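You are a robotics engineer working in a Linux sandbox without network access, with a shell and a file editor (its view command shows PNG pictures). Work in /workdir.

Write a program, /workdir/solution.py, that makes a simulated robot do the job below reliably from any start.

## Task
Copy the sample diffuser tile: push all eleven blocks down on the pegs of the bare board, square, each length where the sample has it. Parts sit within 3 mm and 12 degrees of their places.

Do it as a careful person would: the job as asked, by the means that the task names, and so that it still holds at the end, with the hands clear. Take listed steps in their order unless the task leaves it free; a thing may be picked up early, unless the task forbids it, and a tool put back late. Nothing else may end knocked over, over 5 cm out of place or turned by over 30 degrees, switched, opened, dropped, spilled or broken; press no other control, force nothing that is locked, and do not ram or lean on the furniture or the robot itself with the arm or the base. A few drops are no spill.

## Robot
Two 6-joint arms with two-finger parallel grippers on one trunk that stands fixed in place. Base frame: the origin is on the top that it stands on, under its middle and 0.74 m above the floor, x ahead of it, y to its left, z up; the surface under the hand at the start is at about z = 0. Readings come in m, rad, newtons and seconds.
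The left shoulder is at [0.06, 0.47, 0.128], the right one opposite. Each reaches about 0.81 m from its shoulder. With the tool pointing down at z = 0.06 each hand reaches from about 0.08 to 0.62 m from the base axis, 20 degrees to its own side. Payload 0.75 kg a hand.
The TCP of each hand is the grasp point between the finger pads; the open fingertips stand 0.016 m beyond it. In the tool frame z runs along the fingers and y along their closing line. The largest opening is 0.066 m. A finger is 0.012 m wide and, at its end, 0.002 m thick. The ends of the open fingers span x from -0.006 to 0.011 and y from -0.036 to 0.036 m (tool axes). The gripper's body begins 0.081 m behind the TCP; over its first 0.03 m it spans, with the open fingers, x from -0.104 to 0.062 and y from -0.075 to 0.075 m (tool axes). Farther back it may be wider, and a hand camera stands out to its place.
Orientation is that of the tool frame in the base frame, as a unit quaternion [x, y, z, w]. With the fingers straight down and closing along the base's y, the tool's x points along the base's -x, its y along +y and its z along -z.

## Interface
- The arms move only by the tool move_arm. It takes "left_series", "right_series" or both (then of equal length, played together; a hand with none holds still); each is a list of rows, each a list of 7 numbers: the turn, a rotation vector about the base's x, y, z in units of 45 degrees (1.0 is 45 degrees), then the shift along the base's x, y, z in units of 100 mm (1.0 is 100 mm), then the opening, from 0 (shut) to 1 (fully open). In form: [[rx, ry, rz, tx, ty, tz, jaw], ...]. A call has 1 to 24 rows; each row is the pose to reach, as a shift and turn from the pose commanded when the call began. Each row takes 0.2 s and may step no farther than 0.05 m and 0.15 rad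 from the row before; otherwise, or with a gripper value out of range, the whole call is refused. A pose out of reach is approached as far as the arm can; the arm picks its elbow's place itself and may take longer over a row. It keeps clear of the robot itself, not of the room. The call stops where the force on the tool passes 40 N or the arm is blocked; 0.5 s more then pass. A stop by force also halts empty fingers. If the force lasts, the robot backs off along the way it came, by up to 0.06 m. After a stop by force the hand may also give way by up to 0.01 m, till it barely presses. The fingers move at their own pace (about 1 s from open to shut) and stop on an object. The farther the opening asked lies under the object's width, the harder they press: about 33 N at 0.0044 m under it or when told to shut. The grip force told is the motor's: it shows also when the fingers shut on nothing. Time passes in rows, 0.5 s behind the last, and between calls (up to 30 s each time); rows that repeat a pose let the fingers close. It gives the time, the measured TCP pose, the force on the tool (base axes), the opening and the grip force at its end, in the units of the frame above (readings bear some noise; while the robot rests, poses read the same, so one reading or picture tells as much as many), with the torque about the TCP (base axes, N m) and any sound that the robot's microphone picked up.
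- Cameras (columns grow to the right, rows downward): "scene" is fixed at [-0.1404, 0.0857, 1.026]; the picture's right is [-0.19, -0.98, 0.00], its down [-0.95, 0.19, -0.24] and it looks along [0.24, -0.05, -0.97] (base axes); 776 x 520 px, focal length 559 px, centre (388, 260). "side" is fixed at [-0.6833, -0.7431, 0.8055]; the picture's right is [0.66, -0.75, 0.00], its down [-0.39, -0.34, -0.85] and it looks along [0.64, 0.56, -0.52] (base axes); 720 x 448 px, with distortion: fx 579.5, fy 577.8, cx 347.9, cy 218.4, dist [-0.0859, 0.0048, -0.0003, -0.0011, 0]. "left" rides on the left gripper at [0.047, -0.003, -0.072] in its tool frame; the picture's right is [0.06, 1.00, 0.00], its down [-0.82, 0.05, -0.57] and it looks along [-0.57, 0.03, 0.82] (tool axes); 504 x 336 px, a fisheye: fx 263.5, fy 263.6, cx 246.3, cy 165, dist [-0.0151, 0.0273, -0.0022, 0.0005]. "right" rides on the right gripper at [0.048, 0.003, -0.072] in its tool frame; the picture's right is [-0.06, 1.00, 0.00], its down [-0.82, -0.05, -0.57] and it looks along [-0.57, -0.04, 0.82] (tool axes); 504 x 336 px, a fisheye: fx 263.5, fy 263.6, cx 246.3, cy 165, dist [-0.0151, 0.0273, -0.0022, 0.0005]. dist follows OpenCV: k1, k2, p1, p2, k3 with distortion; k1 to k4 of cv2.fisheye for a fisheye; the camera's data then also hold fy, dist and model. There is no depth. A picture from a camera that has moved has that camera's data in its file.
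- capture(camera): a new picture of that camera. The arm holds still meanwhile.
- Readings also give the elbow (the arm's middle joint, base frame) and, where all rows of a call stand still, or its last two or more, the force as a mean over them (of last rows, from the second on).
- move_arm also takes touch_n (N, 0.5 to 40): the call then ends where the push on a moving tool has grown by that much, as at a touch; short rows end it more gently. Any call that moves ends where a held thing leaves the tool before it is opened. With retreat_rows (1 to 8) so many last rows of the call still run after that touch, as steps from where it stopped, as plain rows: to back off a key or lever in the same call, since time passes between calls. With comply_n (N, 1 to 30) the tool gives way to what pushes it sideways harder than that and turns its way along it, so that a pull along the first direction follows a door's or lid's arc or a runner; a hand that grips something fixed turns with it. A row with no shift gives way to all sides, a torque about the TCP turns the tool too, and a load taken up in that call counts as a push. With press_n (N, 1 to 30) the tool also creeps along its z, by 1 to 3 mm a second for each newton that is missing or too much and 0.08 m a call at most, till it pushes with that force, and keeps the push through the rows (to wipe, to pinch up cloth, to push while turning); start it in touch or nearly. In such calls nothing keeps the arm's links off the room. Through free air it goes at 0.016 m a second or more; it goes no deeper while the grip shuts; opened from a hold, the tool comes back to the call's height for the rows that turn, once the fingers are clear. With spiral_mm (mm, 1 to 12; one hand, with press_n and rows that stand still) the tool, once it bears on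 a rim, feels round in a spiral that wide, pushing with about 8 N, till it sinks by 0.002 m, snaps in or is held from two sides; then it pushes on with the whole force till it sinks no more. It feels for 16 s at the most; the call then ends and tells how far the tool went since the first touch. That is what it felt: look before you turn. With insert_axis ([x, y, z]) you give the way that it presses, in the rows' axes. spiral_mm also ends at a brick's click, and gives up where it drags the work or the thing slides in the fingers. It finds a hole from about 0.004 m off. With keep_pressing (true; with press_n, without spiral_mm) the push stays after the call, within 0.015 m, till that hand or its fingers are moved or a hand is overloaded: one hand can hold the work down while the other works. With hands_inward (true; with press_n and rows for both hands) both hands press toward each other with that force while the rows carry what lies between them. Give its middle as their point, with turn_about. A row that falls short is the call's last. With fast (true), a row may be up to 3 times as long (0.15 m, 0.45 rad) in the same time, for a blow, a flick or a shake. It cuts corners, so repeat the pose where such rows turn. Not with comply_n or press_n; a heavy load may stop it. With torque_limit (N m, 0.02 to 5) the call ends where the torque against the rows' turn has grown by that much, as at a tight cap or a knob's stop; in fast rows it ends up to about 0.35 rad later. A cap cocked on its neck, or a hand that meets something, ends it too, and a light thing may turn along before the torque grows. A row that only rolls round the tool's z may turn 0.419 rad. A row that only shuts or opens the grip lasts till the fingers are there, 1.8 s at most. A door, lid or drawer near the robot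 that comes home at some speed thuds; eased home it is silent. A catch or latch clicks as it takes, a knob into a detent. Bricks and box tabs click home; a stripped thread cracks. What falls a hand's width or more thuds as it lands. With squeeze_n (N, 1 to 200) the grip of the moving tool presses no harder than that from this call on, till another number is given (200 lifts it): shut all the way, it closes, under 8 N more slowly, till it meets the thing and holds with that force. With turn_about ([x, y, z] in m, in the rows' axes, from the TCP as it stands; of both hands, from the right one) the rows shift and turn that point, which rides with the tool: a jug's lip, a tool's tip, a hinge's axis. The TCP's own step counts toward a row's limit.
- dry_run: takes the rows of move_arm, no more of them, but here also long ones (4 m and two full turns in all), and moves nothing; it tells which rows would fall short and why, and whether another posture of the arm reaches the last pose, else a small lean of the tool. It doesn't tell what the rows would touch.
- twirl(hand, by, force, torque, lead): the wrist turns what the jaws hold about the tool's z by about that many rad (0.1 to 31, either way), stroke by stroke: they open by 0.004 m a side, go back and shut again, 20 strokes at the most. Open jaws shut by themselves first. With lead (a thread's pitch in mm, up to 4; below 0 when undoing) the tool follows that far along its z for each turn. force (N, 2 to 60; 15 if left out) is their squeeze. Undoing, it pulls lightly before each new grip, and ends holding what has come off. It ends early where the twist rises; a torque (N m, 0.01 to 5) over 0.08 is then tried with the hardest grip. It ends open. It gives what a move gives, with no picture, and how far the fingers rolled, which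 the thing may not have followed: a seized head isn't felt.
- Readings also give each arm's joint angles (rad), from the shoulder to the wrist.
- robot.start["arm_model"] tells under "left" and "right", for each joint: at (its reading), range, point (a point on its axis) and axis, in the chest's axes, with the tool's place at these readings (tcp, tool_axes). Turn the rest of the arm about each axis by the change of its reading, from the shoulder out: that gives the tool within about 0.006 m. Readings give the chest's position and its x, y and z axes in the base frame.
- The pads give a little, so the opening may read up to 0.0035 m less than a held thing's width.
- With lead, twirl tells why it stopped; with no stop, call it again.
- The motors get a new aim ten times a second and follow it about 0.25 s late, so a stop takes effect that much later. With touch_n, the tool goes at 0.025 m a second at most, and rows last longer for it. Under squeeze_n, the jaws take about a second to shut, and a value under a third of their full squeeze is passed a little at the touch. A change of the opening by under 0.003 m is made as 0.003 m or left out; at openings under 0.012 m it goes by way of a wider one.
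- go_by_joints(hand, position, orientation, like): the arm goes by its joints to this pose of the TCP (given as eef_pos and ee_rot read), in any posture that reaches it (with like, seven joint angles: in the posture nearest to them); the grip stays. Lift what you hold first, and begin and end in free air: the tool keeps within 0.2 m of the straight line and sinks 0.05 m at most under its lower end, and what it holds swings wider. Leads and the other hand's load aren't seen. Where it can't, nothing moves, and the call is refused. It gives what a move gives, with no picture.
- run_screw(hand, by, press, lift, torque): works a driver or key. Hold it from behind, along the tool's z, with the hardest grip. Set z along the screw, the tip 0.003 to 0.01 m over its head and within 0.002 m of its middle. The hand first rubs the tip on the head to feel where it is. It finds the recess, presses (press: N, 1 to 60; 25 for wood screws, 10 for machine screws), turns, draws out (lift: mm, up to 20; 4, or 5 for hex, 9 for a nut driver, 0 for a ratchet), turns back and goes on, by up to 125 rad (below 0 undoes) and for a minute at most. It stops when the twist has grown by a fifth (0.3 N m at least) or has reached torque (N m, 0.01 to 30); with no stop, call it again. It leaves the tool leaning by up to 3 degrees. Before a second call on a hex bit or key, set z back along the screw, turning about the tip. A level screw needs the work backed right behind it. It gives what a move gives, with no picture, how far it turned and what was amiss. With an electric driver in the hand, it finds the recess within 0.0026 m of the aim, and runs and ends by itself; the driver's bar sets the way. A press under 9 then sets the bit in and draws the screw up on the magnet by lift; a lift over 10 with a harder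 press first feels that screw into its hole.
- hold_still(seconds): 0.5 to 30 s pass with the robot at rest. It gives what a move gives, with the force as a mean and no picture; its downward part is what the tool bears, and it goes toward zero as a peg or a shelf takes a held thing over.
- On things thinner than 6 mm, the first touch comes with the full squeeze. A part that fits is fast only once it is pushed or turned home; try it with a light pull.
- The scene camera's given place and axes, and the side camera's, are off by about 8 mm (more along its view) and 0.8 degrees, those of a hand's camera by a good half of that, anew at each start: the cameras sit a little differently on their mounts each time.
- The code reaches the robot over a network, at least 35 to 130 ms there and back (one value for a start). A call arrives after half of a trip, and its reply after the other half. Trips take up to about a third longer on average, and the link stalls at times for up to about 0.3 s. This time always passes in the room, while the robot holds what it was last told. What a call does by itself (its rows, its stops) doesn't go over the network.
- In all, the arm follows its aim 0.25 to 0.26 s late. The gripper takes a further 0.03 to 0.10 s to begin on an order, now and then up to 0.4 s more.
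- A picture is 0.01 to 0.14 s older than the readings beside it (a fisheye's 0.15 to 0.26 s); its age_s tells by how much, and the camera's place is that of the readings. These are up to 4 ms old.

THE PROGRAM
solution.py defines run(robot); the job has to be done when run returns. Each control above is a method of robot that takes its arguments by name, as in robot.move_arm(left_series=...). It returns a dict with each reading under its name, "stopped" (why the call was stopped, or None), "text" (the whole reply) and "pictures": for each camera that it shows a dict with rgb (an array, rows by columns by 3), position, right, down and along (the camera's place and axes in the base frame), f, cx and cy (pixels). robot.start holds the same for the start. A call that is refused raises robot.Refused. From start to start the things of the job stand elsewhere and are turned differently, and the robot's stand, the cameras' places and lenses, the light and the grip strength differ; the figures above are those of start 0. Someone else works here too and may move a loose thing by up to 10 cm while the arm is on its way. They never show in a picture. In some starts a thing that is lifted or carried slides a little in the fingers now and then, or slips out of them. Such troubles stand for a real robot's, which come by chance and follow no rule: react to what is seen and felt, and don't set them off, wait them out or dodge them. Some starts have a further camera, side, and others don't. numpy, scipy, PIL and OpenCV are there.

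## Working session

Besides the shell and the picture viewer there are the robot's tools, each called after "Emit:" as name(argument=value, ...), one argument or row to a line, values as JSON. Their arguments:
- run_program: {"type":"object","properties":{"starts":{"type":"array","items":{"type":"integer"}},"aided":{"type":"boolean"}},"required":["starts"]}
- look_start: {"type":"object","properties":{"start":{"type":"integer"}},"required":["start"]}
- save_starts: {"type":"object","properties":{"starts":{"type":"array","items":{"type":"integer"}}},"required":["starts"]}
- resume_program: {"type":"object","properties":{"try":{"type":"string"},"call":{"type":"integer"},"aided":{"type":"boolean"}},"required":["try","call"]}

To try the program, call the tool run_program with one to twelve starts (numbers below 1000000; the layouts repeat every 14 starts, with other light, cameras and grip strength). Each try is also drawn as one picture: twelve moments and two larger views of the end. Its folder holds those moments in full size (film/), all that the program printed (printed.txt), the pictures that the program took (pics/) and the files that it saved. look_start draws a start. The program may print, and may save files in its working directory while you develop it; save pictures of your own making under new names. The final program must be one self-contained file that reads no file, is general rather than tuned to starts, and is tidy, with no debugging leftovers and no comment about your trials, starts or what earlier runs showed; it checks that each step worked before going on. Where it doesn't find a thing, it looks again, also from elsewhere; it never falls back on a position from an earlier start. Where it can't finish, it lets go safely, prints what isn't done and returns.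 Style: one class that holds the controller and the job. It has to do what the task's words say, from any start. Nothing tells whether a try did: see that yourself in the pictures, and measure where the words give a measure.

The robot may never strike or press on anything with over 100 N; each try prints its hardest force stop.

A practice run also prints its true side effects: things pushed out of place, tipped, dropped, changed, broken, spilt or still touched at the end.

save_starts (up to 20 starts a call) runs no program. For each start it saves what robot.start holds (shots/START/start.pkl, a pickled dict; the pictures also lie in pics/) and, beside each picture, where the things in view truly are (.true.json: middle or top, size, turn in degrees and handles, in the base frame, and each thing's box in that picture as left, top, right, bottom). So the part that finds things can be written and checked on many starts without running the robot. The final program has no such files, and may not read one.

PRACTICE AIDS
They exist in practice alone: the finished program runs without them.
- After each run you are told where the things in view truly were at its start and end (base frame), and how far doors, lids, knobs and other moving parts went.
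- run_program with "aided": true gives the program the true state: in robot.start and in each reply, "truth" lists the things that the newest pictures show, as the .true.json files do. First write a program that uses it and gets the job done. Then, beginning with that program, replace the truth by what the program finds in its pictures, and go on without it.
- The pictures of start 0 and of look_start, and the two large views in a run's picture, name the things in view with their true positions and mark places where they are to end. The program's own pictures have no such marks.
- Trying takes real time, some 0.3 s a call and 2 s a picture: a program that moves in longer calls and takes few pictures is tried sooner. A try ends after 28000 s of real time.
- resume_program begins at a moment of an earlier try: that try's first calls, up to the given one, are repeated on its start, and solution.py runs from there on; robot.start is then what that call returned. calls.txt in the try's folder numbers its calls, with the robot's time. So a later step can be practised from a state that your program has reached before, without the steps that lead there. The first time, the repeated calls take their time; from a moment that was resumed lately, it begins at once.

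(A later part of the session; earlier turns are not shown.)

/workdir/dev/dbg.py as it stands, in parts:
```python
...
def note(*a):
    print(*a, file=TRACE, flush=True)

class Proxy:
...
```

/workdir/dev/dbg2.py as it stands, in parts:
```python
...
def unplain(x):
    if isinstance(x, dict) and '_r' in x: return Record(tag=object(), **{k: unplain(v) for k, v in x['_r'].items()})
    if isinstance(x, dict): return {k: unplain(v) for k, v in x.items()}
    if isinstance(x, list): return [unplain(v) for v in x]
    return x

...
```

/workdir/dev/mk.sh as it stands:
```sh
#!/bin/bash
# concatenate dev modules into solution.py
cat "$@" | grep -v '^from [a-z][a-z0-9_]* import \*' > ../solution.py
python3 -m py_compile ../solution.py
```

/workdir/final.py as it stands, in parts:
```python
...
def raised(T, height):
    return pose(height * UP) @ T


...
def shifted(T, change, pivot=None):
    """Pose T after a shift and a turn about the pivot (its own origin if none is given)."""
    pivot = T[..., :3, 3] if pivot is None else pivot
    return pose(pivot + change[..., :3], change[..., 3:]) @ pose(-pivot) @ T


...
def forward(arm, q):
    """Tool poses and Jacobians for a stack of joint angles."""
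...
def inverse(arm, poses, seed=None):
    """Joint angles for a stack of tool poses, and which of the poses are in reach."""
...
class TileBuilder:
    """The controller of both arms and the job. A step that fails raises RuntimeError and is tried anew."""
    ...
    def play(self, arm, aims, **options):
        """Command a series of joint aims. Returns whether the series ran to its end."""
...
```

```bash
cd /workdir/dev; cat > g2.py <<'EOF'
def run(robot):
    D = pickle.load(open('/workdir/runs/014_start14/log.pkl', 'rb'))
    r = Proxy(robot); j = TileBuilder.__new__(TileBuilder); vars(j).update(unplain(D['states'][101])); j.robot = r
    a = j.arms[0]; j.play(a, inverse(a, raised(forward(a, a.aim[None])[0], 0.025), a.aim)[0]); q0 = a.q.copy(); out = {}
    def series(tag, d, ds):
        R = []; c = 0; d = np.array(d) * 1e-3
        for s in ds:
            T = shifted(forward(a, a.aim[None])[0], s * d); j.play(a, inverse(a, T, a.aim)[0]); rep = r.log[-1][2]; c += s
            R.append(np.r_[c, (a.q - q0) * 1e3, rep['left_contact_force'], np.array(rep['left_eef_pos']) * 1e3, (a.aim - q0) * 1e3, rep['left_moment']])
        R = np.array(R); note(tag); out[tag] = R
        for name, v in (('aim5', R[:, 17]), ('q3', R[:, 3]), ('q5', R[:, 5]), ('Fy', R[:, 8])): note(' ', name.ljust(4), ''.join('%3.0f' % x for x in v))
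    ds = [1] * 24 + [-1] * 24
    series('pitch', (0, 0, 0, 1, 0, 0), ds); series('y', (0, .2, 0, 0, 0, 0), ds); series('z', (0, 0, .3, 0, 0, 0), ds); series('x', (.3, 0, 0, 0, 0, 0), ds)
    pickle.dump(out, open('out.pkl', 'wb'))
EOF
cd ..; cat final.py dev/dbg.py dev/dbg2.py dev/g2.py > solution.py
```

```text
(no output)
```

Emit:
resume_program(
  try="014_start14",
  call=100,
)

```text
start 14: the program ran to its end; ended at 282 s after 193 calls; force stops 0; side effects: df block is still touched; picture: runs/018_start14/film.png
truly, at the start (base frame, m): pegged diffuser board middle [0.162, -0.006, 0.015], turned -65.0 degrees; medium diffuser block middle [0.02, 0.186, 0.028], turned -102.0 degrees; short diffuser block middle [0.089, -0.236, 0.015], turned -75.0 degrees; long diffuser block middle [0.25, -0.155, 0.04], turned -76.0 degrees; short diffuser block middle [0.128, 0.216, 0.015], turned -99.0 degrees; short diffuser block middle [0.175, -0.326, 0.015], turned -75.0 degrees; extra long diffuser block middle [0.026, 0.094, 0.053], turned -103.0 degrees; long diffuser block middle [0.211, 0.199, 0.04], turned -89.0 degrees; long diffuser block middle [0.003, -0.237, 0.04], turned -72.0 degrees; short diffuser block middle [0.238, 0.269, 0.015], turned -118.0 degrees; extra long diffuser block middle [0.111, -0.159, 0.053], turned -73.0 degrees; medium diffuser block middle [0.206, -0.226, 0.028], turned -109.0 degrees; sample diffuser tile middle [0.391, -0.04, 0.062], turned -83.0 degrees; sample sign middle [0.441, -0.312, 0.107], turned -100.0 degrees; offcuts carton middle [0.5, 0.408, 0.06], turned -86.0 degrees
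truly, at the end (base frame, m): pegged diffuser board middle [0.166, -0.008, 0.015], turned -64.0 degrees; medium diffuser block middle [0.02, 0.186, 0.028], turned -102.0 degrees; short diffuser block middle [0.089, -0.236, 0.015], turned -75.0 degrees; long diffuser block middle [0.25, -0.155, 0.04], turned -76.0 degrees; short diffuser block middle [0.192, 0.026, 0.033], turned -65.0 degrees; short diffuser block middle [0.175, -0.326, 0.015], turned -75.0 degrees; extra long diffuser block middle [0.026, 0.094, 0.053], turned -103.0 degrees; long diffuser block middle [0.211, 0.199, 0.04], turned -89.0 degrees; long diffuser block middle [0.003, -0.237, 0.04], turned -72.0 degrees; short diffuser block middle [0.161, -0.078, 0.078], turned -65.0 degrees; extra long diffuser block middle [0.111, -0.159, 0.053], turned -73.0 degrees; medium diffuser block middle [0.206, -0.226, 0.028], turned -109.0 degrees; sample diffuser tile middle [0.391, -0.04, 0.062], turned -83.0 degrees; sample sign middle [0.441, -0.312, 0.107], turned -100.0 degrees
```

```bash
cd /workdir; cut -c1-170 runs/018_start14/trace.txt
```

```text
pitch
  aim5  -1  1  3  5  7  9 11 13 15 17 19 21 23 25 27 29 31 33 36 38 40 42 44 46 44 42 40 38 36 33 31 29 27 25 23 21 19 17 15 13 11  9  7  5  3  1 -2 -4
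  q3    -7 -7 -7 -9 -9 -9-23-24-24-24-24-26-28-40-40-40-40-42-50-50-52-52-52-54-54-54-54-54-56-56-57-57-57-43-43-42-42-42-42-42-42-42-43-29-29-28-28-28
  q5     5  7  7  8  8  8 24 24 24 24 28 28 28 36 36 36 36 36 49 50 50 50 50 50 50 50 50 50 52 52 52 52 52 28 26 26 26 28 29 29 29 29 29 14 14 14 14 14
  Fy     2  4  4  4  3  3  6  6  3  3  6  5  6  6  3  3  4  3  6  6  5  5  6  4  4  4  4  4  6  5  6  5  6 -4 -4 -2 -2  2  0 -0  0  0  0 -6 -5 -5 -4 -5
y
  aim5  -5 -6 -7 -8 -9-10-11-12-13-13-14-15-16-17-18-19-20-21-22-23-24-25-26-27-26-25-24-23-22-21-20-19-18-17-16-15-14-14-13-12-11-10 -9 -8 -7 -6 -5 -4
  q3   -23-23-21-17-17-17 -7 -5 -5 -5  2  4  4  5  5  5 11 11 11 21 21 26 26 26 28 30 30 28 28 28 28 28 28 26 26 26 21 14 12 12 12  5  5  4  4  4 -7 -7
  q5    10 10 10  8  8  8  1  1  1  1 -2 -2 -2 -2 -2 -2 -7 -6 -6-11-11-13-13-13-14-11-11-11-11-11-13-13 -9 -9 -9 -9 -6 -2 -2 -2 -2  1  3  3  3  3  8  8
  Fy    -6 -6 -5 -7 -6 -6 -7 -8 -6 -6 -6 -4 -4 -7 -8 -7 -6 -4 -5 -7 -4 -7 -4 -5 -7 -2 -0 -0 -4 -4 -4 -4  3  2  2  3  3  4  4  3  2  5  6  5  5  4  7  6
z
  aim5  -3 -2 -1  0  1  2  3  4  5  6  7  8  9 10 11 12 13 14 15 16 17 18 19 20 19 18 17 16 15 14 13 12 11 10  9  8  7  6  5  4  3  2  1  0 -1 -2 -3 -4
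  q3    -9 -9-10-12-12-17-17-17-19-19-19-19-19-21-24-24-24-24-24-29-31-31-38-38-38-38-38-38-38-38-38-38-38-38-38-36-36-36-36-36-36-35-35-31-28-28-28-26
  q5     8  8 12 12 12 15 17 17 17 17 15 15 17 21 22 22 22 24 24 29 29 29 36 33 33 31 29 29 29 29 33 31 29 24 22 22 22 22 22 22 22 21 21 15 15 15 15 14
  Fy     5  6  6  6  1  6  6  2  2  3  2  1  3  5  5  1  1  3  3  6  6  2  6 -0 -1 -2 -2 -0 -0 -0  2  3  2 -2 -2 -3 -2  0 -1  0 -0 -1 -2 -3 -4 -2 -2 -1
x
  aim5  -3 -3 -3 -3 -3 -2 -2 -2 -2 -1 -1 -1 -1 -0 -0  0  0  1  1  1  1  2  2  2  2  2  1  1  1  1  0  0 -0 -0 -1 -1 -1 -1 -2 -2 -2 -2 -3 -3 -3 -3 -3 -4
  q3   -26-24-24-24-24-24-24-24-24-24-24-24-24-24-23-24-23-24-24-24-24-24-24-26-28-28-28-28-28-28-28-28-28-28-26-26-28-28-28-28-28-28-28-26-26-26-26-24
  q5    12 12 12 14 14 14 14 14 14 12 12 12 12 10 12 12 12 12 12 15 15 15 15 17 17 15 15 15 15 15 15 14 14 14 14 14 14 14 14 14 14 15 12 12 12 12 12 12
  Fy    -2 -3 -3  2  2 -1  2  2  2 -1  1  0 -3 -2  2 -0  4  3  3  3  2  4  3  4  3  1  1  1  1  1  1 -0 -3 -2 -1  2  0  2  1 -0 -0  2 -3 -3 -3 -2 -1 -2
```

```bash
cd /workdir/dev; cat > g2.py <<'EOF'
def run(robot):
    D = pickle.load(open('/workdir/runs/014_start14/log.pkl', 'rb'))
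    r = Proxy(robot); j = TileBuilder.__new__(TileBuilder); vars(j).update(unplain(D['states'][101])); j.robot = r
    a = j.arms[0]; j.play(a, inverse(a, raised(forward(a, a.aim[None])[0], 0.025), a.aim)[0]); q0 = a.q.copy(); out = {}
    def series(tag, d, ds, kick):
        R = []; c = 0; d = np.array(d) * 1e-3
        for s in ds:
            T = shifted(forward(a, a.aim[None])[0], s * d); aim = inverse(a, T, a.aim)[0][0]
            k = inverse(a, shifted(T, np.array(kick) * 1e-3), aim)[0][0]
            j.play(a, np.array([k, aim, aim])); rep = r.log[-1][2]; c += s
            R.append(np.r_[c, (a.q - q0) * 1e3, rep['left_contact_force'], np.array(rep['left_eef_pos']) * 1e3, (a.aim - q0) * 1e3, rep['left_moment']])
        R = np.array(R); note(tag, kick); out[tag] = R
        for name, v in (('aim5', R[:, 17]), ('q5', R[:, 5]), ('q3', R[:, 3]), ('q6', R[:, 6]), ('Fy', R[:, 8])): note(' ', name.ljust(4), ''.join('%3.0f' % x for x in v))
    ds = [1] * 14 + [-1] * 14
    for kick in ((0, 0, 0, 0, 0, 30), (0, 0, 0, 0, 0, 80), (0, 0, 4, 0, 0, 0)):
        series('pitch', (0, 0, 0, 1, 0, 0), ds, kick); series('y', (0, .2, 0, 0, 0, 0), ds, kick)
    pickle.dump(out, open('out.pkl', 'wb'))
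EOF
cd ..; cat final.py dev/dbg.py dev/dbg2.py dev/g2.py > solution.py
```

```text
(no output)
```

Emit:
resume_program(
  try="014_start14",
  call=100,
)

```text
start 14: the program ran to its end; ended at 331 s after 169 calls; force stops 0; side effects: df block is still touched; picture: runs/019_start14/film.png
truly, at the start (base frame, m): pegged diffuser board middle [0.162, -0.006, 0.015], turned -65.0 degrees; medium diffuser block middle [0.02, 0.186, 0.028], turned -102.0 degrees; short diffuser block middle [0.089, -0.236, 0.015], turned -75.0 degrees; long diffuser block middle [0.25, -0.155, 0.04], turned -76.0 degrees; short diffuser block middle [0.128, 0.216, 0.015], turned -99.0 degrees; short diffuser block middle [0.175, -0.326, 0.015], turned -75.0 degrees; extra long diffuser block middle [0.026, 0.094, 0.053], turned -103.0 degrees; long diffuser block middle [0.211, 0.199, 0.04], turned -89.0 degrees; long diffuser block middle [0.003, -0.237, 0.04], turned -72.0 degrees; short diffuser block middle [0.238, 0.269, 0.015], turned -118.0 degrees; extra long diffuser block middle [0.111, -0.159, 0.053], turned -73.0 degrees; medium diffuser block middle [0.206, -0.226, 0.028], turned -109.0 degrees; sample diffuser tile middle [0.391, -0.04, 0.062], turned -83.0 degrees; sample sign middle [0.441, -0.312, 0.107], turned -100.0 degrees; offcuts carton middle [0.5, 0.408, 0.06], turned -86.0 degrees
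truly, at the end (base frame, m): pegged diffuser board middle [0.166, -0.008, 0.015], turned -64.0 degrees; medium diffuser block middle [0.02, 0.186, 0.028], turned -102.0 degrees; short diffuser block middle [0.089, -0.236, 0.015], turned -75.0 degrees; long diffuser block middle [0.25, -0.155, 0.04], turned -76.0 degrees; short diffuser block middle [0.192, 0.026, 0.033], turned -65.0 degrees; short diffuser block middle [0.175, -0.326, 0.015], turned -75.0 degrees; extra long diffuser block middle [0.026, 0.094, 0.053], turned -103.0 degrees; long diffuser block middle [0.211, 0.199, 0.04], turned -89.0 degrees; long diffuser block middle [0.003, -0.237, 0.04], turned -72.0 degrees; short diffuser block middle [0.158, -0.078, 0.075], turned -65.0 degrees; extra long diffuser block middle [0.111, -0.159, 0.053], turned -73.0 degrees; medium diffuser block middle [0.206, -0.226, 0.028], turned -109.0 degrees; sample diffuser tile middle [0.391, -0.04, 0.062], turned -83.0 degrees; sample sign middle [0.441, -0.312, 0.107], turned -100.0 degrees
```

```bash
cd /workdir; cut -c1-170 runs/019_start14/trace.txt
```

```text
pitch (0, 0, 0, 0, 0, 30)
  aim5  -1  1  3  5  7  9 11 13 15 17 19 21 23 25 23 21 19 17 15 13 11  9  7  5  3  1 -1 -3
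  q5     8  8 12  7 17 14 24 24 24 22 35 35 29 31 29 33 31 31 28 31 17 21 15 10 15  8  5 -7
  q3   -10-10-16-16-19-19-26-28-29-28-36-36-38-43-45-45-40-40-40-40-28-26-26-21-19-19-17 -3
  q6    -4  1  1 -2  0 -2 -4  0  0  0  0 -2 -2 -9 -2 -2 -2  1 -6 -2 -2 -4  1 -2 -9 -4 -4 -2
  Fy     2  3  3 -3  2  2  6  5  2  3  7  6  1 -2 -3 -1  2  0 -2  1 -2  3 -3 -5  2 -2 -6 -6
y (0, 0, 0, 0, 0, 30)
  aim5  -5 -6 -7 -8 -9-10-10-11-12-13-14-15-16-17-16-15-14-13-12-12-11-10 -9 -8 -7 -6 -5 -4
  q5     5  1  0  3  1 -4 -4 -4 -2 -6 -9 -9-14-14 -4 -4 -9 -6 -4 -4  5 -6 -4  5  0  7  7  0
  q3    -3 -5 -3 -3 -3  0  0  2  2  5 11 11 14 18 18 16 16 11 11 11  0  4  4  0  0 -5 -5 -7
  q6    -2 -4 -2 -6 -2 -6 -2 -7 -4 -2  1  0  0 -2  0  0  1  0 -6 -2 -2 -4 -2 -4 -2 -6 -4 -2
  Fy    -1 -4 -5 -1 -5 -4 -5 -5 -5 -4 -4 -6 -6 -6 -2  1 -3 -1  1  2 -1 -5 -2  1 -0  4  5 -0
pitch (0, 0, 0, 0, 0, 80)
  aim5  -2  0  3  5  7  9 11 13 15 17 19 21 23 25 23 21 19 17 15 13 11  9  7  5  2  0 -2 -4
  q5     5  0 14  8  8 22 17 22 24 22 33 29 35 43 31 38 38 24 24 17 21 15 21  5  5 10  5 12
  q3    -7 -9-16-16-17-23-26-33-33-33-36-36-49-52-47-50-45-42-40-29-29-26-24-17-12-14-14-14
  q6     1  1  1 -4 -4 -2 -4  0 -2 -2  0  0  0 -6 -2  0 -2  3 -2 -6 -2 -2 -7 -2 -4  0  0 -2
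  Fy     0 -3  2  0 -2  2 -0 -1 -3  0  5 -1 -2  4 -4  1  2 -3 -4 -3 -2 -3  4 -6 -3 -3 -3  3
y (0, 0, 0, 0, 0, 80)
  aim5  -5 -6 -7 -8 -9-10-11-12-13-14-15-15-16-17-16-15-15-14-13-12-11-10 -9 -8 -7 -6 -5 -4
  q5     3  7  0 -2  3 -6  7  0  1 -7  0 -6  1 -7 -4 -9 -4 -9 -9 -2 -4  1  3  1  0 -6  0  0
  q3   -14-14-10 -3 -2  5  2  2  2  9  5  7  5  9  9 14 14 14 14 14 12  9  2  2  2  0 -7 -5
  q6     0  0 -2 -2 -2  0 -6 -4 -2 -2 -4 -4  3  1  0  0  0  0  1  0 -4  0  3  0 -6 -2 -4  0
  Fy    -4 -3 -7 -2 -2 -3  2 -4 -0 -3 -2 -3 -1 -7 -3 -2 -1 -2 -4  1 -0  4  4  0 -2 -2 -3 -1
pitch (0, 0, 4, 0, 0, 0)
  aim5  -2  0  2  4  6  8 11 13 15 17 19 21 23 25 23 21 19 17 15 13 11  8  6  4  2  0 -2 -4
  q5     8  5  7  7  7  7 21 28 21 19 29 28 28 42 38 36 38 38 40 24 31 17 19 21 24 12 12 12
  q3   -10-12-12-14-17-16-28-29-31-28-29-31-31-49-52-52-52-52-52-38-38-29-29-29-29-24-23-23
  q6    -2 -2 -4 -4 -4 -4 -7 -7 -7 -7 -7 -7 -7 -7 -7 -7 -7 -7 -7 -7 -7 -7 -7 -7 -7 -7 -7 -7
  Fy     2 -2 -1  1 -3 -2  2  5 -2 -4  6  4  4  4 -1  1 -1  0  2 -3  3 -4 -4  1  2 -5 -4 -3
y (0, 0, 4, 0, 0, 0)
  aim5  -5 -6 -7 -8 -9-10-11-12-13-14-15-16-17-18-17-16-15-14-13-12-11-10 -9 -8 -7 -6 -5 -4
  q5     7 12  7 12  7  7  5  7 10  5  1  1 -6 -4  0  3 -4  3  0  0  1  3  7  8 12 15 15 14
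  q3   -14-14-14-14-14-12-12-12-12-10 -2  0  9 11 11  9  7  7  7  5  5  2 -3 -7-10-12-19-21
  q6    -7 -7 -7 -7 -7 -7 -7 -7 -7 -7 -7 -7 -7 -7 -7 -7 -7 -7 -7 -7 -7 -7 -7 -7 -9 -9 -9 -9
  Fy    -6 -1 -4 -1 -5 -6 -3 -4 -3 -5 -5 -6 -7 -5 -3  1 -6 -1 -4 -5 -3 -1 -0  0  3  5  1  1
```

```bash
cd /workdir; ls; cat mk.sh; wc -l src/*.py dev/*.py; cat src/a_head.py
```

```text
__pycache__
dev
final.py
mk.sh
pics
runs
shots
solution.py
src
start0
tmp
#!/bin/bash
cd /workdir
cat src/a_head.py src/b_see.py src/c_job.py src/d_look.py src/e_work.py > final.py
cat final.py dev/dbg.py dev/dbg2.py > solution.py
sed "s/^TRACE = .*/import sys; TRACE = sys.stdout/" solution.py > dev/lib.py
python3 -m py_compile solution.py
   244 src/a_head.py
   344 src/b_see.py
   178 src/c_job.py
   140 src/d_look.py
   196 src/e_work.py
    37 dev/dbg.py
    76 dev/dbg2.py
    38 dev/g1.py
    17 dev/g2.py
    26 dev/k0.py
  1215 dev/lib.py
     9 dev/moves.py
    22 dev/plot.py
    90 dev/sim.py
    16 dev/t1.py
    38 dev/t10.py
    22 dev/t11.py
     9 dev/t12.py
    11 dev/t13.py
     9 dev/t14.py
    17 dev/t15.py
    20 dev/t16.py
    18 dev/t17.py
    17 dev/t18.py
    21 dev/t2.py
    19 dev/t20.py
    26 dev/t21.py
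    29 dev/t22.py
    12 dev/t23.py
    15 dev/t24.py
    13 dev/t25.py
    11 dev/t3.py
    19 dev/t4.py
    15 dev/t5.py
     9 dev/t6.py
    44 dev/t7.py
    37 dev/t8.py
    17 dev/t9.py
    39 dev/v0.py
    79 dev/v1.py
   123 dev/v2.py
    27 dev/v3.py
    92 dev/x0.py
    25 dev/x1.py
    22 dev/x2.py
    63 dev/x3.py
    22 dev/x4.py
    88 dev/x5.py
    30 dev/x5h.py
    59 dev/x6.py
  3765 total
"""Copy the sample diffuser tile: seat all eleven blocks on the pegs of the bare board.

The program keeps a map of the table. Each picture is fitted to that map by the edges of the blocks and
the board, which gives the true place of the hand and of the block that it holds. Blocks are seated from
short to long, so that the fingers always stay above the neighbours.
"""
import itertools
from types import SimpleNamespace as Record

import cv2
import numpy as np
from scipy.ndimage import maximum_filter1d
from scipy.optimize import linear_sum_assignment
from scipy.spatial.transform import Rotation

# The kit, in metres. A block's frame lies in the middle of its drilled end, with z along its length.
SIDE = 0.036
LENGTH = {'beige': 0.030, 'orange': 0.055, 'teal': 0.080, 'brown': 0.105}
PLATE = (0.138, 0.176, 0.018)
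PEG_HEIGHT, PEG_RADIUS = 0.012, 0.0038
CELLS = np.array([(0.038 * i, 0.038 * j, PLATE[2]) for i in (1, 0, -1) for j in (1.5, 0.5, -0.5, -1.5)])
TABLE = ((-0.09, 0.58), (-0.55, 0.55))
CARTON = (0.16, 0.24, 0.12)
SIGN_STEPS = ((0.0, 0.16, 0.07), (0.017, 0.126, 0.14), (0.027, 0.066, 0.213))  # middle, depth, height
SIGN_WIDTH = 0.22
SIGN_CELLS = CELLS[:, :1] * (0.70, 0, 1.10) + CELLS[:, 1:2] * (0, 1.32, 0) + (-0.026, 0, 0.10)

# Colours relative to the table: chroma (log R/G, log G/B) from and to, its spread, log brightness range.
PAINT = (('table', (-0.01, -0.03), (0.02, 0.03), 0.045, (-0.9, 0.5)),
         ('dark', (-0.02, -0.03), (0.07, 0.09), 0.07, (-4.0, -0.9)),
         ('beige', (0.06, 0.15), (0.13, 0.28), 0.045, (-1.0, 0.7)),
         ('beige', (0.13, 0.28), (0.22, 0.44), 0.045, (-1.6, -0.1)),
         ('orange', (0.21, 0.40), (0.35, 0.60), 0.055, (-0.2, 0.4)),
         ('orange', (0.35, 0.58), (0.65, 0.95), 0.08, (-1.8, 0.2)),
         ('brown', (0.24, 0.17), (0.46, 0.36), 0.05, (-2.4, -0.3)),
         ('teal', (-0.35, 0.01), (-1.2, 0.08), 0.09, (-2.2, 0.3)))
BLENDS = {'card': ['beige', 'orange'], 'kit': list(LENGTH)}

# The robot. FINGER is the outline of one shut finger as the hand camera sees it, in the tool frame.
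JOINTS = [0, 1, 3, 4, 5, 6]
FINGERTIP, PAD = 0.016, 0.010  # how far beyond the TCP the fingers end, and where they bear
GRIP_DEPTH = 0.014  # how far below a block's top they bear
FULL_OPENING, OPENING = 0.066, 0.057
FINGER = 1e-3 * np.array([(-31.6, -7.1, -60), (-5, 0, 16), (5, 0, 16), (5, -1.3, 16), (14, -21.8, -30),
                          (21, -22, -42), (21, -90, -42), (-10, -90, -90), (-40, -9.3, -84)])
PLAY = 1e-3 * np.array([4.5, 11, 8.5, 1.5, 2.5, 4])  # first guess of each joint's friction lag (rad)
SCATTER = 1e-3 * np.array([1.2, 2.5, 2.5, 1, 1.5, 1.5])  # how far from its aim a joint comes to rest
PITCHES = ((0, 0), (12, 1), (24, 2.5), (-12, 2.5))  # the hand's lean toward its camera (degrees), its cost
REST = np.array([0.25, 0.47, 0.27])
DOWN = np.diag([-1.0, 1.0, -1.0, 1.0])
UP = np.array([0.0, 0.0, 1.0])
DEGREE = np.pi / 180


# ---------------------------------------------------------------------------------------------- geometry

def pose(position=(0, 0, 0), rotation=(0, 0, 0)):
    """A 4x4 pose (or a stack of them) from a position and a rotation vector."""
    position, rotation = np.broadcast_arrays(np.asarray(position, float), np.asarray(rotation, float))
    T = np.tile(np.eye(4), position.shape[:-1] + (1, 1))
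    T[..., :3, :3] = Rotation.from_rotvec(rotation.copy()).as_matrix()
    T[..., :3, 3] = position
    return T


def frame(axes, position):
    """The pose whose x, y and z axes are nearest to the given ones."""
    u, _, v = np.linalg.svd(np.transpose(axes))
    T = pose(position)
    T[:3, :3] = u @ v
    return T


def on_table(x, y, yaw):
    return pose((x, y, 0), yaw * UP)


def raised(T, height):
    return pose(height * UP) @ T


def invert(T):
    return np.linalg.inv(T)


def apply(T, points):
    return np.asarray(points) @ np.swapaxes(T[..., :3, :3], -1, -2) + T[..., None, :3, 3]


def gap(A, B):
    """The shift and the turn, along the base's axes, that take pose B to pose A."""
    turn = Rotation.from_matrix(A[..., :3, :3] @ np.swapaxes(B[..., :3, :3], -1, -2)).as_rotvec()
    return np.concatenate([A[..., :3, 3] - B[..., :3, 3], turn], -1)


def shifted(T, change, pivot=None):
    """Pose T after a shift and a turn about the pivot (its own origin if none is given)."""
    pivot = T[..., :3, 3] if pivot is None else pivot
    return pose(pivot + change[..., :3], change[..., 3:]) @ pose(-pivot) @ T


def in_steps(poses):
    """Poses along the line through the given ones, 3 cm or 0.1 rad apart at most; the first is left out."""
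    changes = gap(poses[1:], poses[:-1])
    lengths = np.maximum(np.linalg.norm(changes[:, :3], axis=1) / 0.03, np.linalg.norm(changes[:, 3:], axis=1) / 0.1)
    marks = np.r_[0, np.cumsum(lengths + 1e-9)]
    places = np.interp(np.linspace(0, marks[-1], int(marks[-1]) + 2)[1:], marks, np.arange(len(poses)))
    index = np.minimum(places.astype(int), len(changes) - 1)
    return shifted(poses[index], changes[index] * (places - index)[:, None])


def yaw_of(T):
    return np.arctan2(T[1, 0], T[0, 0])


def wrapped(angle, period=np.pi / 2):
    return (angle + period / 2) % period - period / 2


def grid(*axes):
    return np.stack(np.meshgrid(*axes, indexing='ij'), -1)


def box(kind, size, T):
    """A body: a box that stands on its frame. The tag makes bodies compare by identity."""
    half = np.array([size[0] / 2, size[1] / 2, 0])
    return Record(tag=object(), kind=kind, T=T, low=-half, high=half + size[2] * UP, pegs=[], seen=0)


def block(kind, T):
    return box(kind, (SIDE, SIDE, LENGTH[kind]), T)


def corners(body):
    return apply(body.T, list(itertools.product(*zip(body.low, body.high))))


def middle(body):
    return corners(body).mean(0)


def upright(body):
    return body.T[2, 2] > 0.98


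def hits(body, eye, rays):
    """How far along each ray it meets the body; infinite where it misses."""
    R = body.T[:3, :3]
    origin, direction = (eye - body.T[:3, 3]) @ R, rays @ R + 1e-12
    a, b = (body.low - origin) / direction, (body.high - origin) / direction
    enter, leave = np.minimum(a, b).max(-1), np.maximum(a, b).min(-1)
    return np.where((enter < leave) & (enter > 0), enter, np.inf)


# -------------------------------------------------------------------------------------------- kinematics

def forward(arm, q):
    """Tool poses and Jacobians for a stack of joint angles."""
    T = pose(np.zeros((len(q), 3)))
    points, axes = [], []
    for point, axis, angle in zip(arm.points, arm.axes, (q - arm.at).T):
        points.append(apply(T, [point])[:, 0])
        axes.append(T[:, :3, :3] @ axis)
        T = T @ pose(point, angle[:, None] * axis) @ pose(-point)
    T = T @ arm.home
    columns = [np.c_[np.cross(axis, T[:, :3, 3] - point), axis] for point, axis in zip(points, axes)]
    return T, np.stack(columns, -1)


def inverse(arm, poses, seed=None):
    """Joint angles for a stack of tool poses, and which of the poses are in reach."""
    if seed is None:
        out, rest = poses[:, :2, 3] - arm.points[0, :2], arm.home[:2, 3] - arm.points[0, :2]
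        swing = wrapped(np.arctan2(out[:, 1], out[:, 0]) - np.arctan2(rest[1], rest[0]), 2 * np.pi)
        q = np.tile([0.0, 0.2, 1.3, 0.0, 1.6, 0.0], (len(poses), 1))
        q[:, 0] = arm.at[0] + swing * arm.axes[0, 2]
        T, J = forward(arm, q)
        q[:, 5] = gap(poses, T)[:, 5] * J[:, 5, 5]
    else:
        q = np.broadcast_to(seed, (len(poses), 6)).copy()
    for _ in range(16):
        T, J = forward(arm, q)
        error = gap(poses, T)
        if np.abs(error).max() < 1e-6:
            break
        Jt = np.swapaxes(J, 1, 2)
        step = np.linalg.solve(Jt @ J + 1e-6 * np.eye(6), Jt @ error[..., None])[..., 0]
        q += step / np.maximum(1, np.abs(step).max(1, keepdims=True) / 0.4)
        q[:, 2] = np.maximum(q[:, 2], arm.limits[2, 0])
    if seed is None:
        q[:, 5] = wrapped(q[:, 5], 2 * np.pi)
    spare = np.minimum(q - arm.limits[:, 0], arm.limits[:, 1] - q).min(1)
    return q, (np.abs(error).max(1) < 1e-4) & (spare > 0.1)


def gripper_points(opening):
    """Points on the undersides of the fingers, the camera and the gripper's body, in the tool frame."""
    points = []
    for back in np.linspace(0, 0.07, 8):
        for x, y in itertools.product((-0.005 - 0.36 * back, 0.005 + 0.24 * back), (0, 0.002 + 0.42 * back)):
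            points += [(x, side * (opening / 2 + min(y, 0.025)), FINGERTIP - back) for side in (-1, 1)]
    rail = grid(np.linspace(-0.035, 0.035, 5), np.linspace(-0.075, 0.075, 9), [-0.081])
    bracket = grid(np.linspace(-0.104, 0.062, 10), np.linspace(-0.04, 0.04, 5), [-0.081])
    camera = grid([0.035, 0.06], [-0.015, 0.015], [-0.062])
    rear = grid([-0.04, 0.04], [-0.04, 0.04], [-0.12, -0.16, -0.2])
    return np.concatenate([points] + [part.reshape(-1, 3) for part in (rail, bracket, camera, rear)])


def hold_on(kind, pitch):
    """The four tool poses, in a block's frame, that grip its top with the hand leaning by the pitch."""
    turns = pose((LENGTH[kind] - GRIP_DEPTH) * UP, np.outer(np.arange(4) * np.pi / 2, UP))
    return turns @ DOWN @ pose(rotation=(0, -pitch * DEGREE, 0)) @ pose(-PAD * UP)


def mast_distance(points):
    """How far points are from the robot's mast, which has a broad foot and leans back."""
    x, y, z = np.moveaxis(points, -1, 0)
    return np.minimum(np.hypot(x + 0.15 * z, y) - 0.02, np.maximum(np.hypot(x, y) - 0.05, z - 0.05))


def relief(bodies, margin):
    """A function that tells how high the bodies stand within the margin of any points."""
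    origin, cell = np.array([-0.3, -0.7]), 0.002
    heights = np.zeros((700, 550), np.float32)
    pegs = [box('beige', (2 * PEG_RADIUS, 2 * PEG_RADIUS, PEG_HEIGHT), body.T @ pose(CELLS[peg]))
            for body in bodies for peg in body.pegs]
    for points in sorted(map(corners, bodies + pegs), key=lambda points: points[:, 2].max()):
        hull = cv2.convexHull(np.int32(np.round(16 * (points[:, :2] - origin) / cell)))
        cv2.fillConvexPoly(heights, hull, points[:, 2].max(), shift=4)
    width = 2 * int(margin / cell) + 1
    heights = cv2.dilate(heights, cv2.getStructuringElement(cv2.MORPH_ELLIPSE, (width, width)))

    def height_at(points):
        index = np.clip(np.round((points[..., :2] - origin) / cell).astype(int), 0, (549, 699))
        return heights[index[..., 1], index[..., 0]]
    return height_at


def vacant(points, bodies, margin):
    """Which points lie over the table, farther than the margin from all the bodies."""
    low, high = np.transpose(TABLE)
    return ((points[..., :2] > low) & (points[..., :2] < high)).all(-1) & (relief(bodies, margin)(points) == 0)
```

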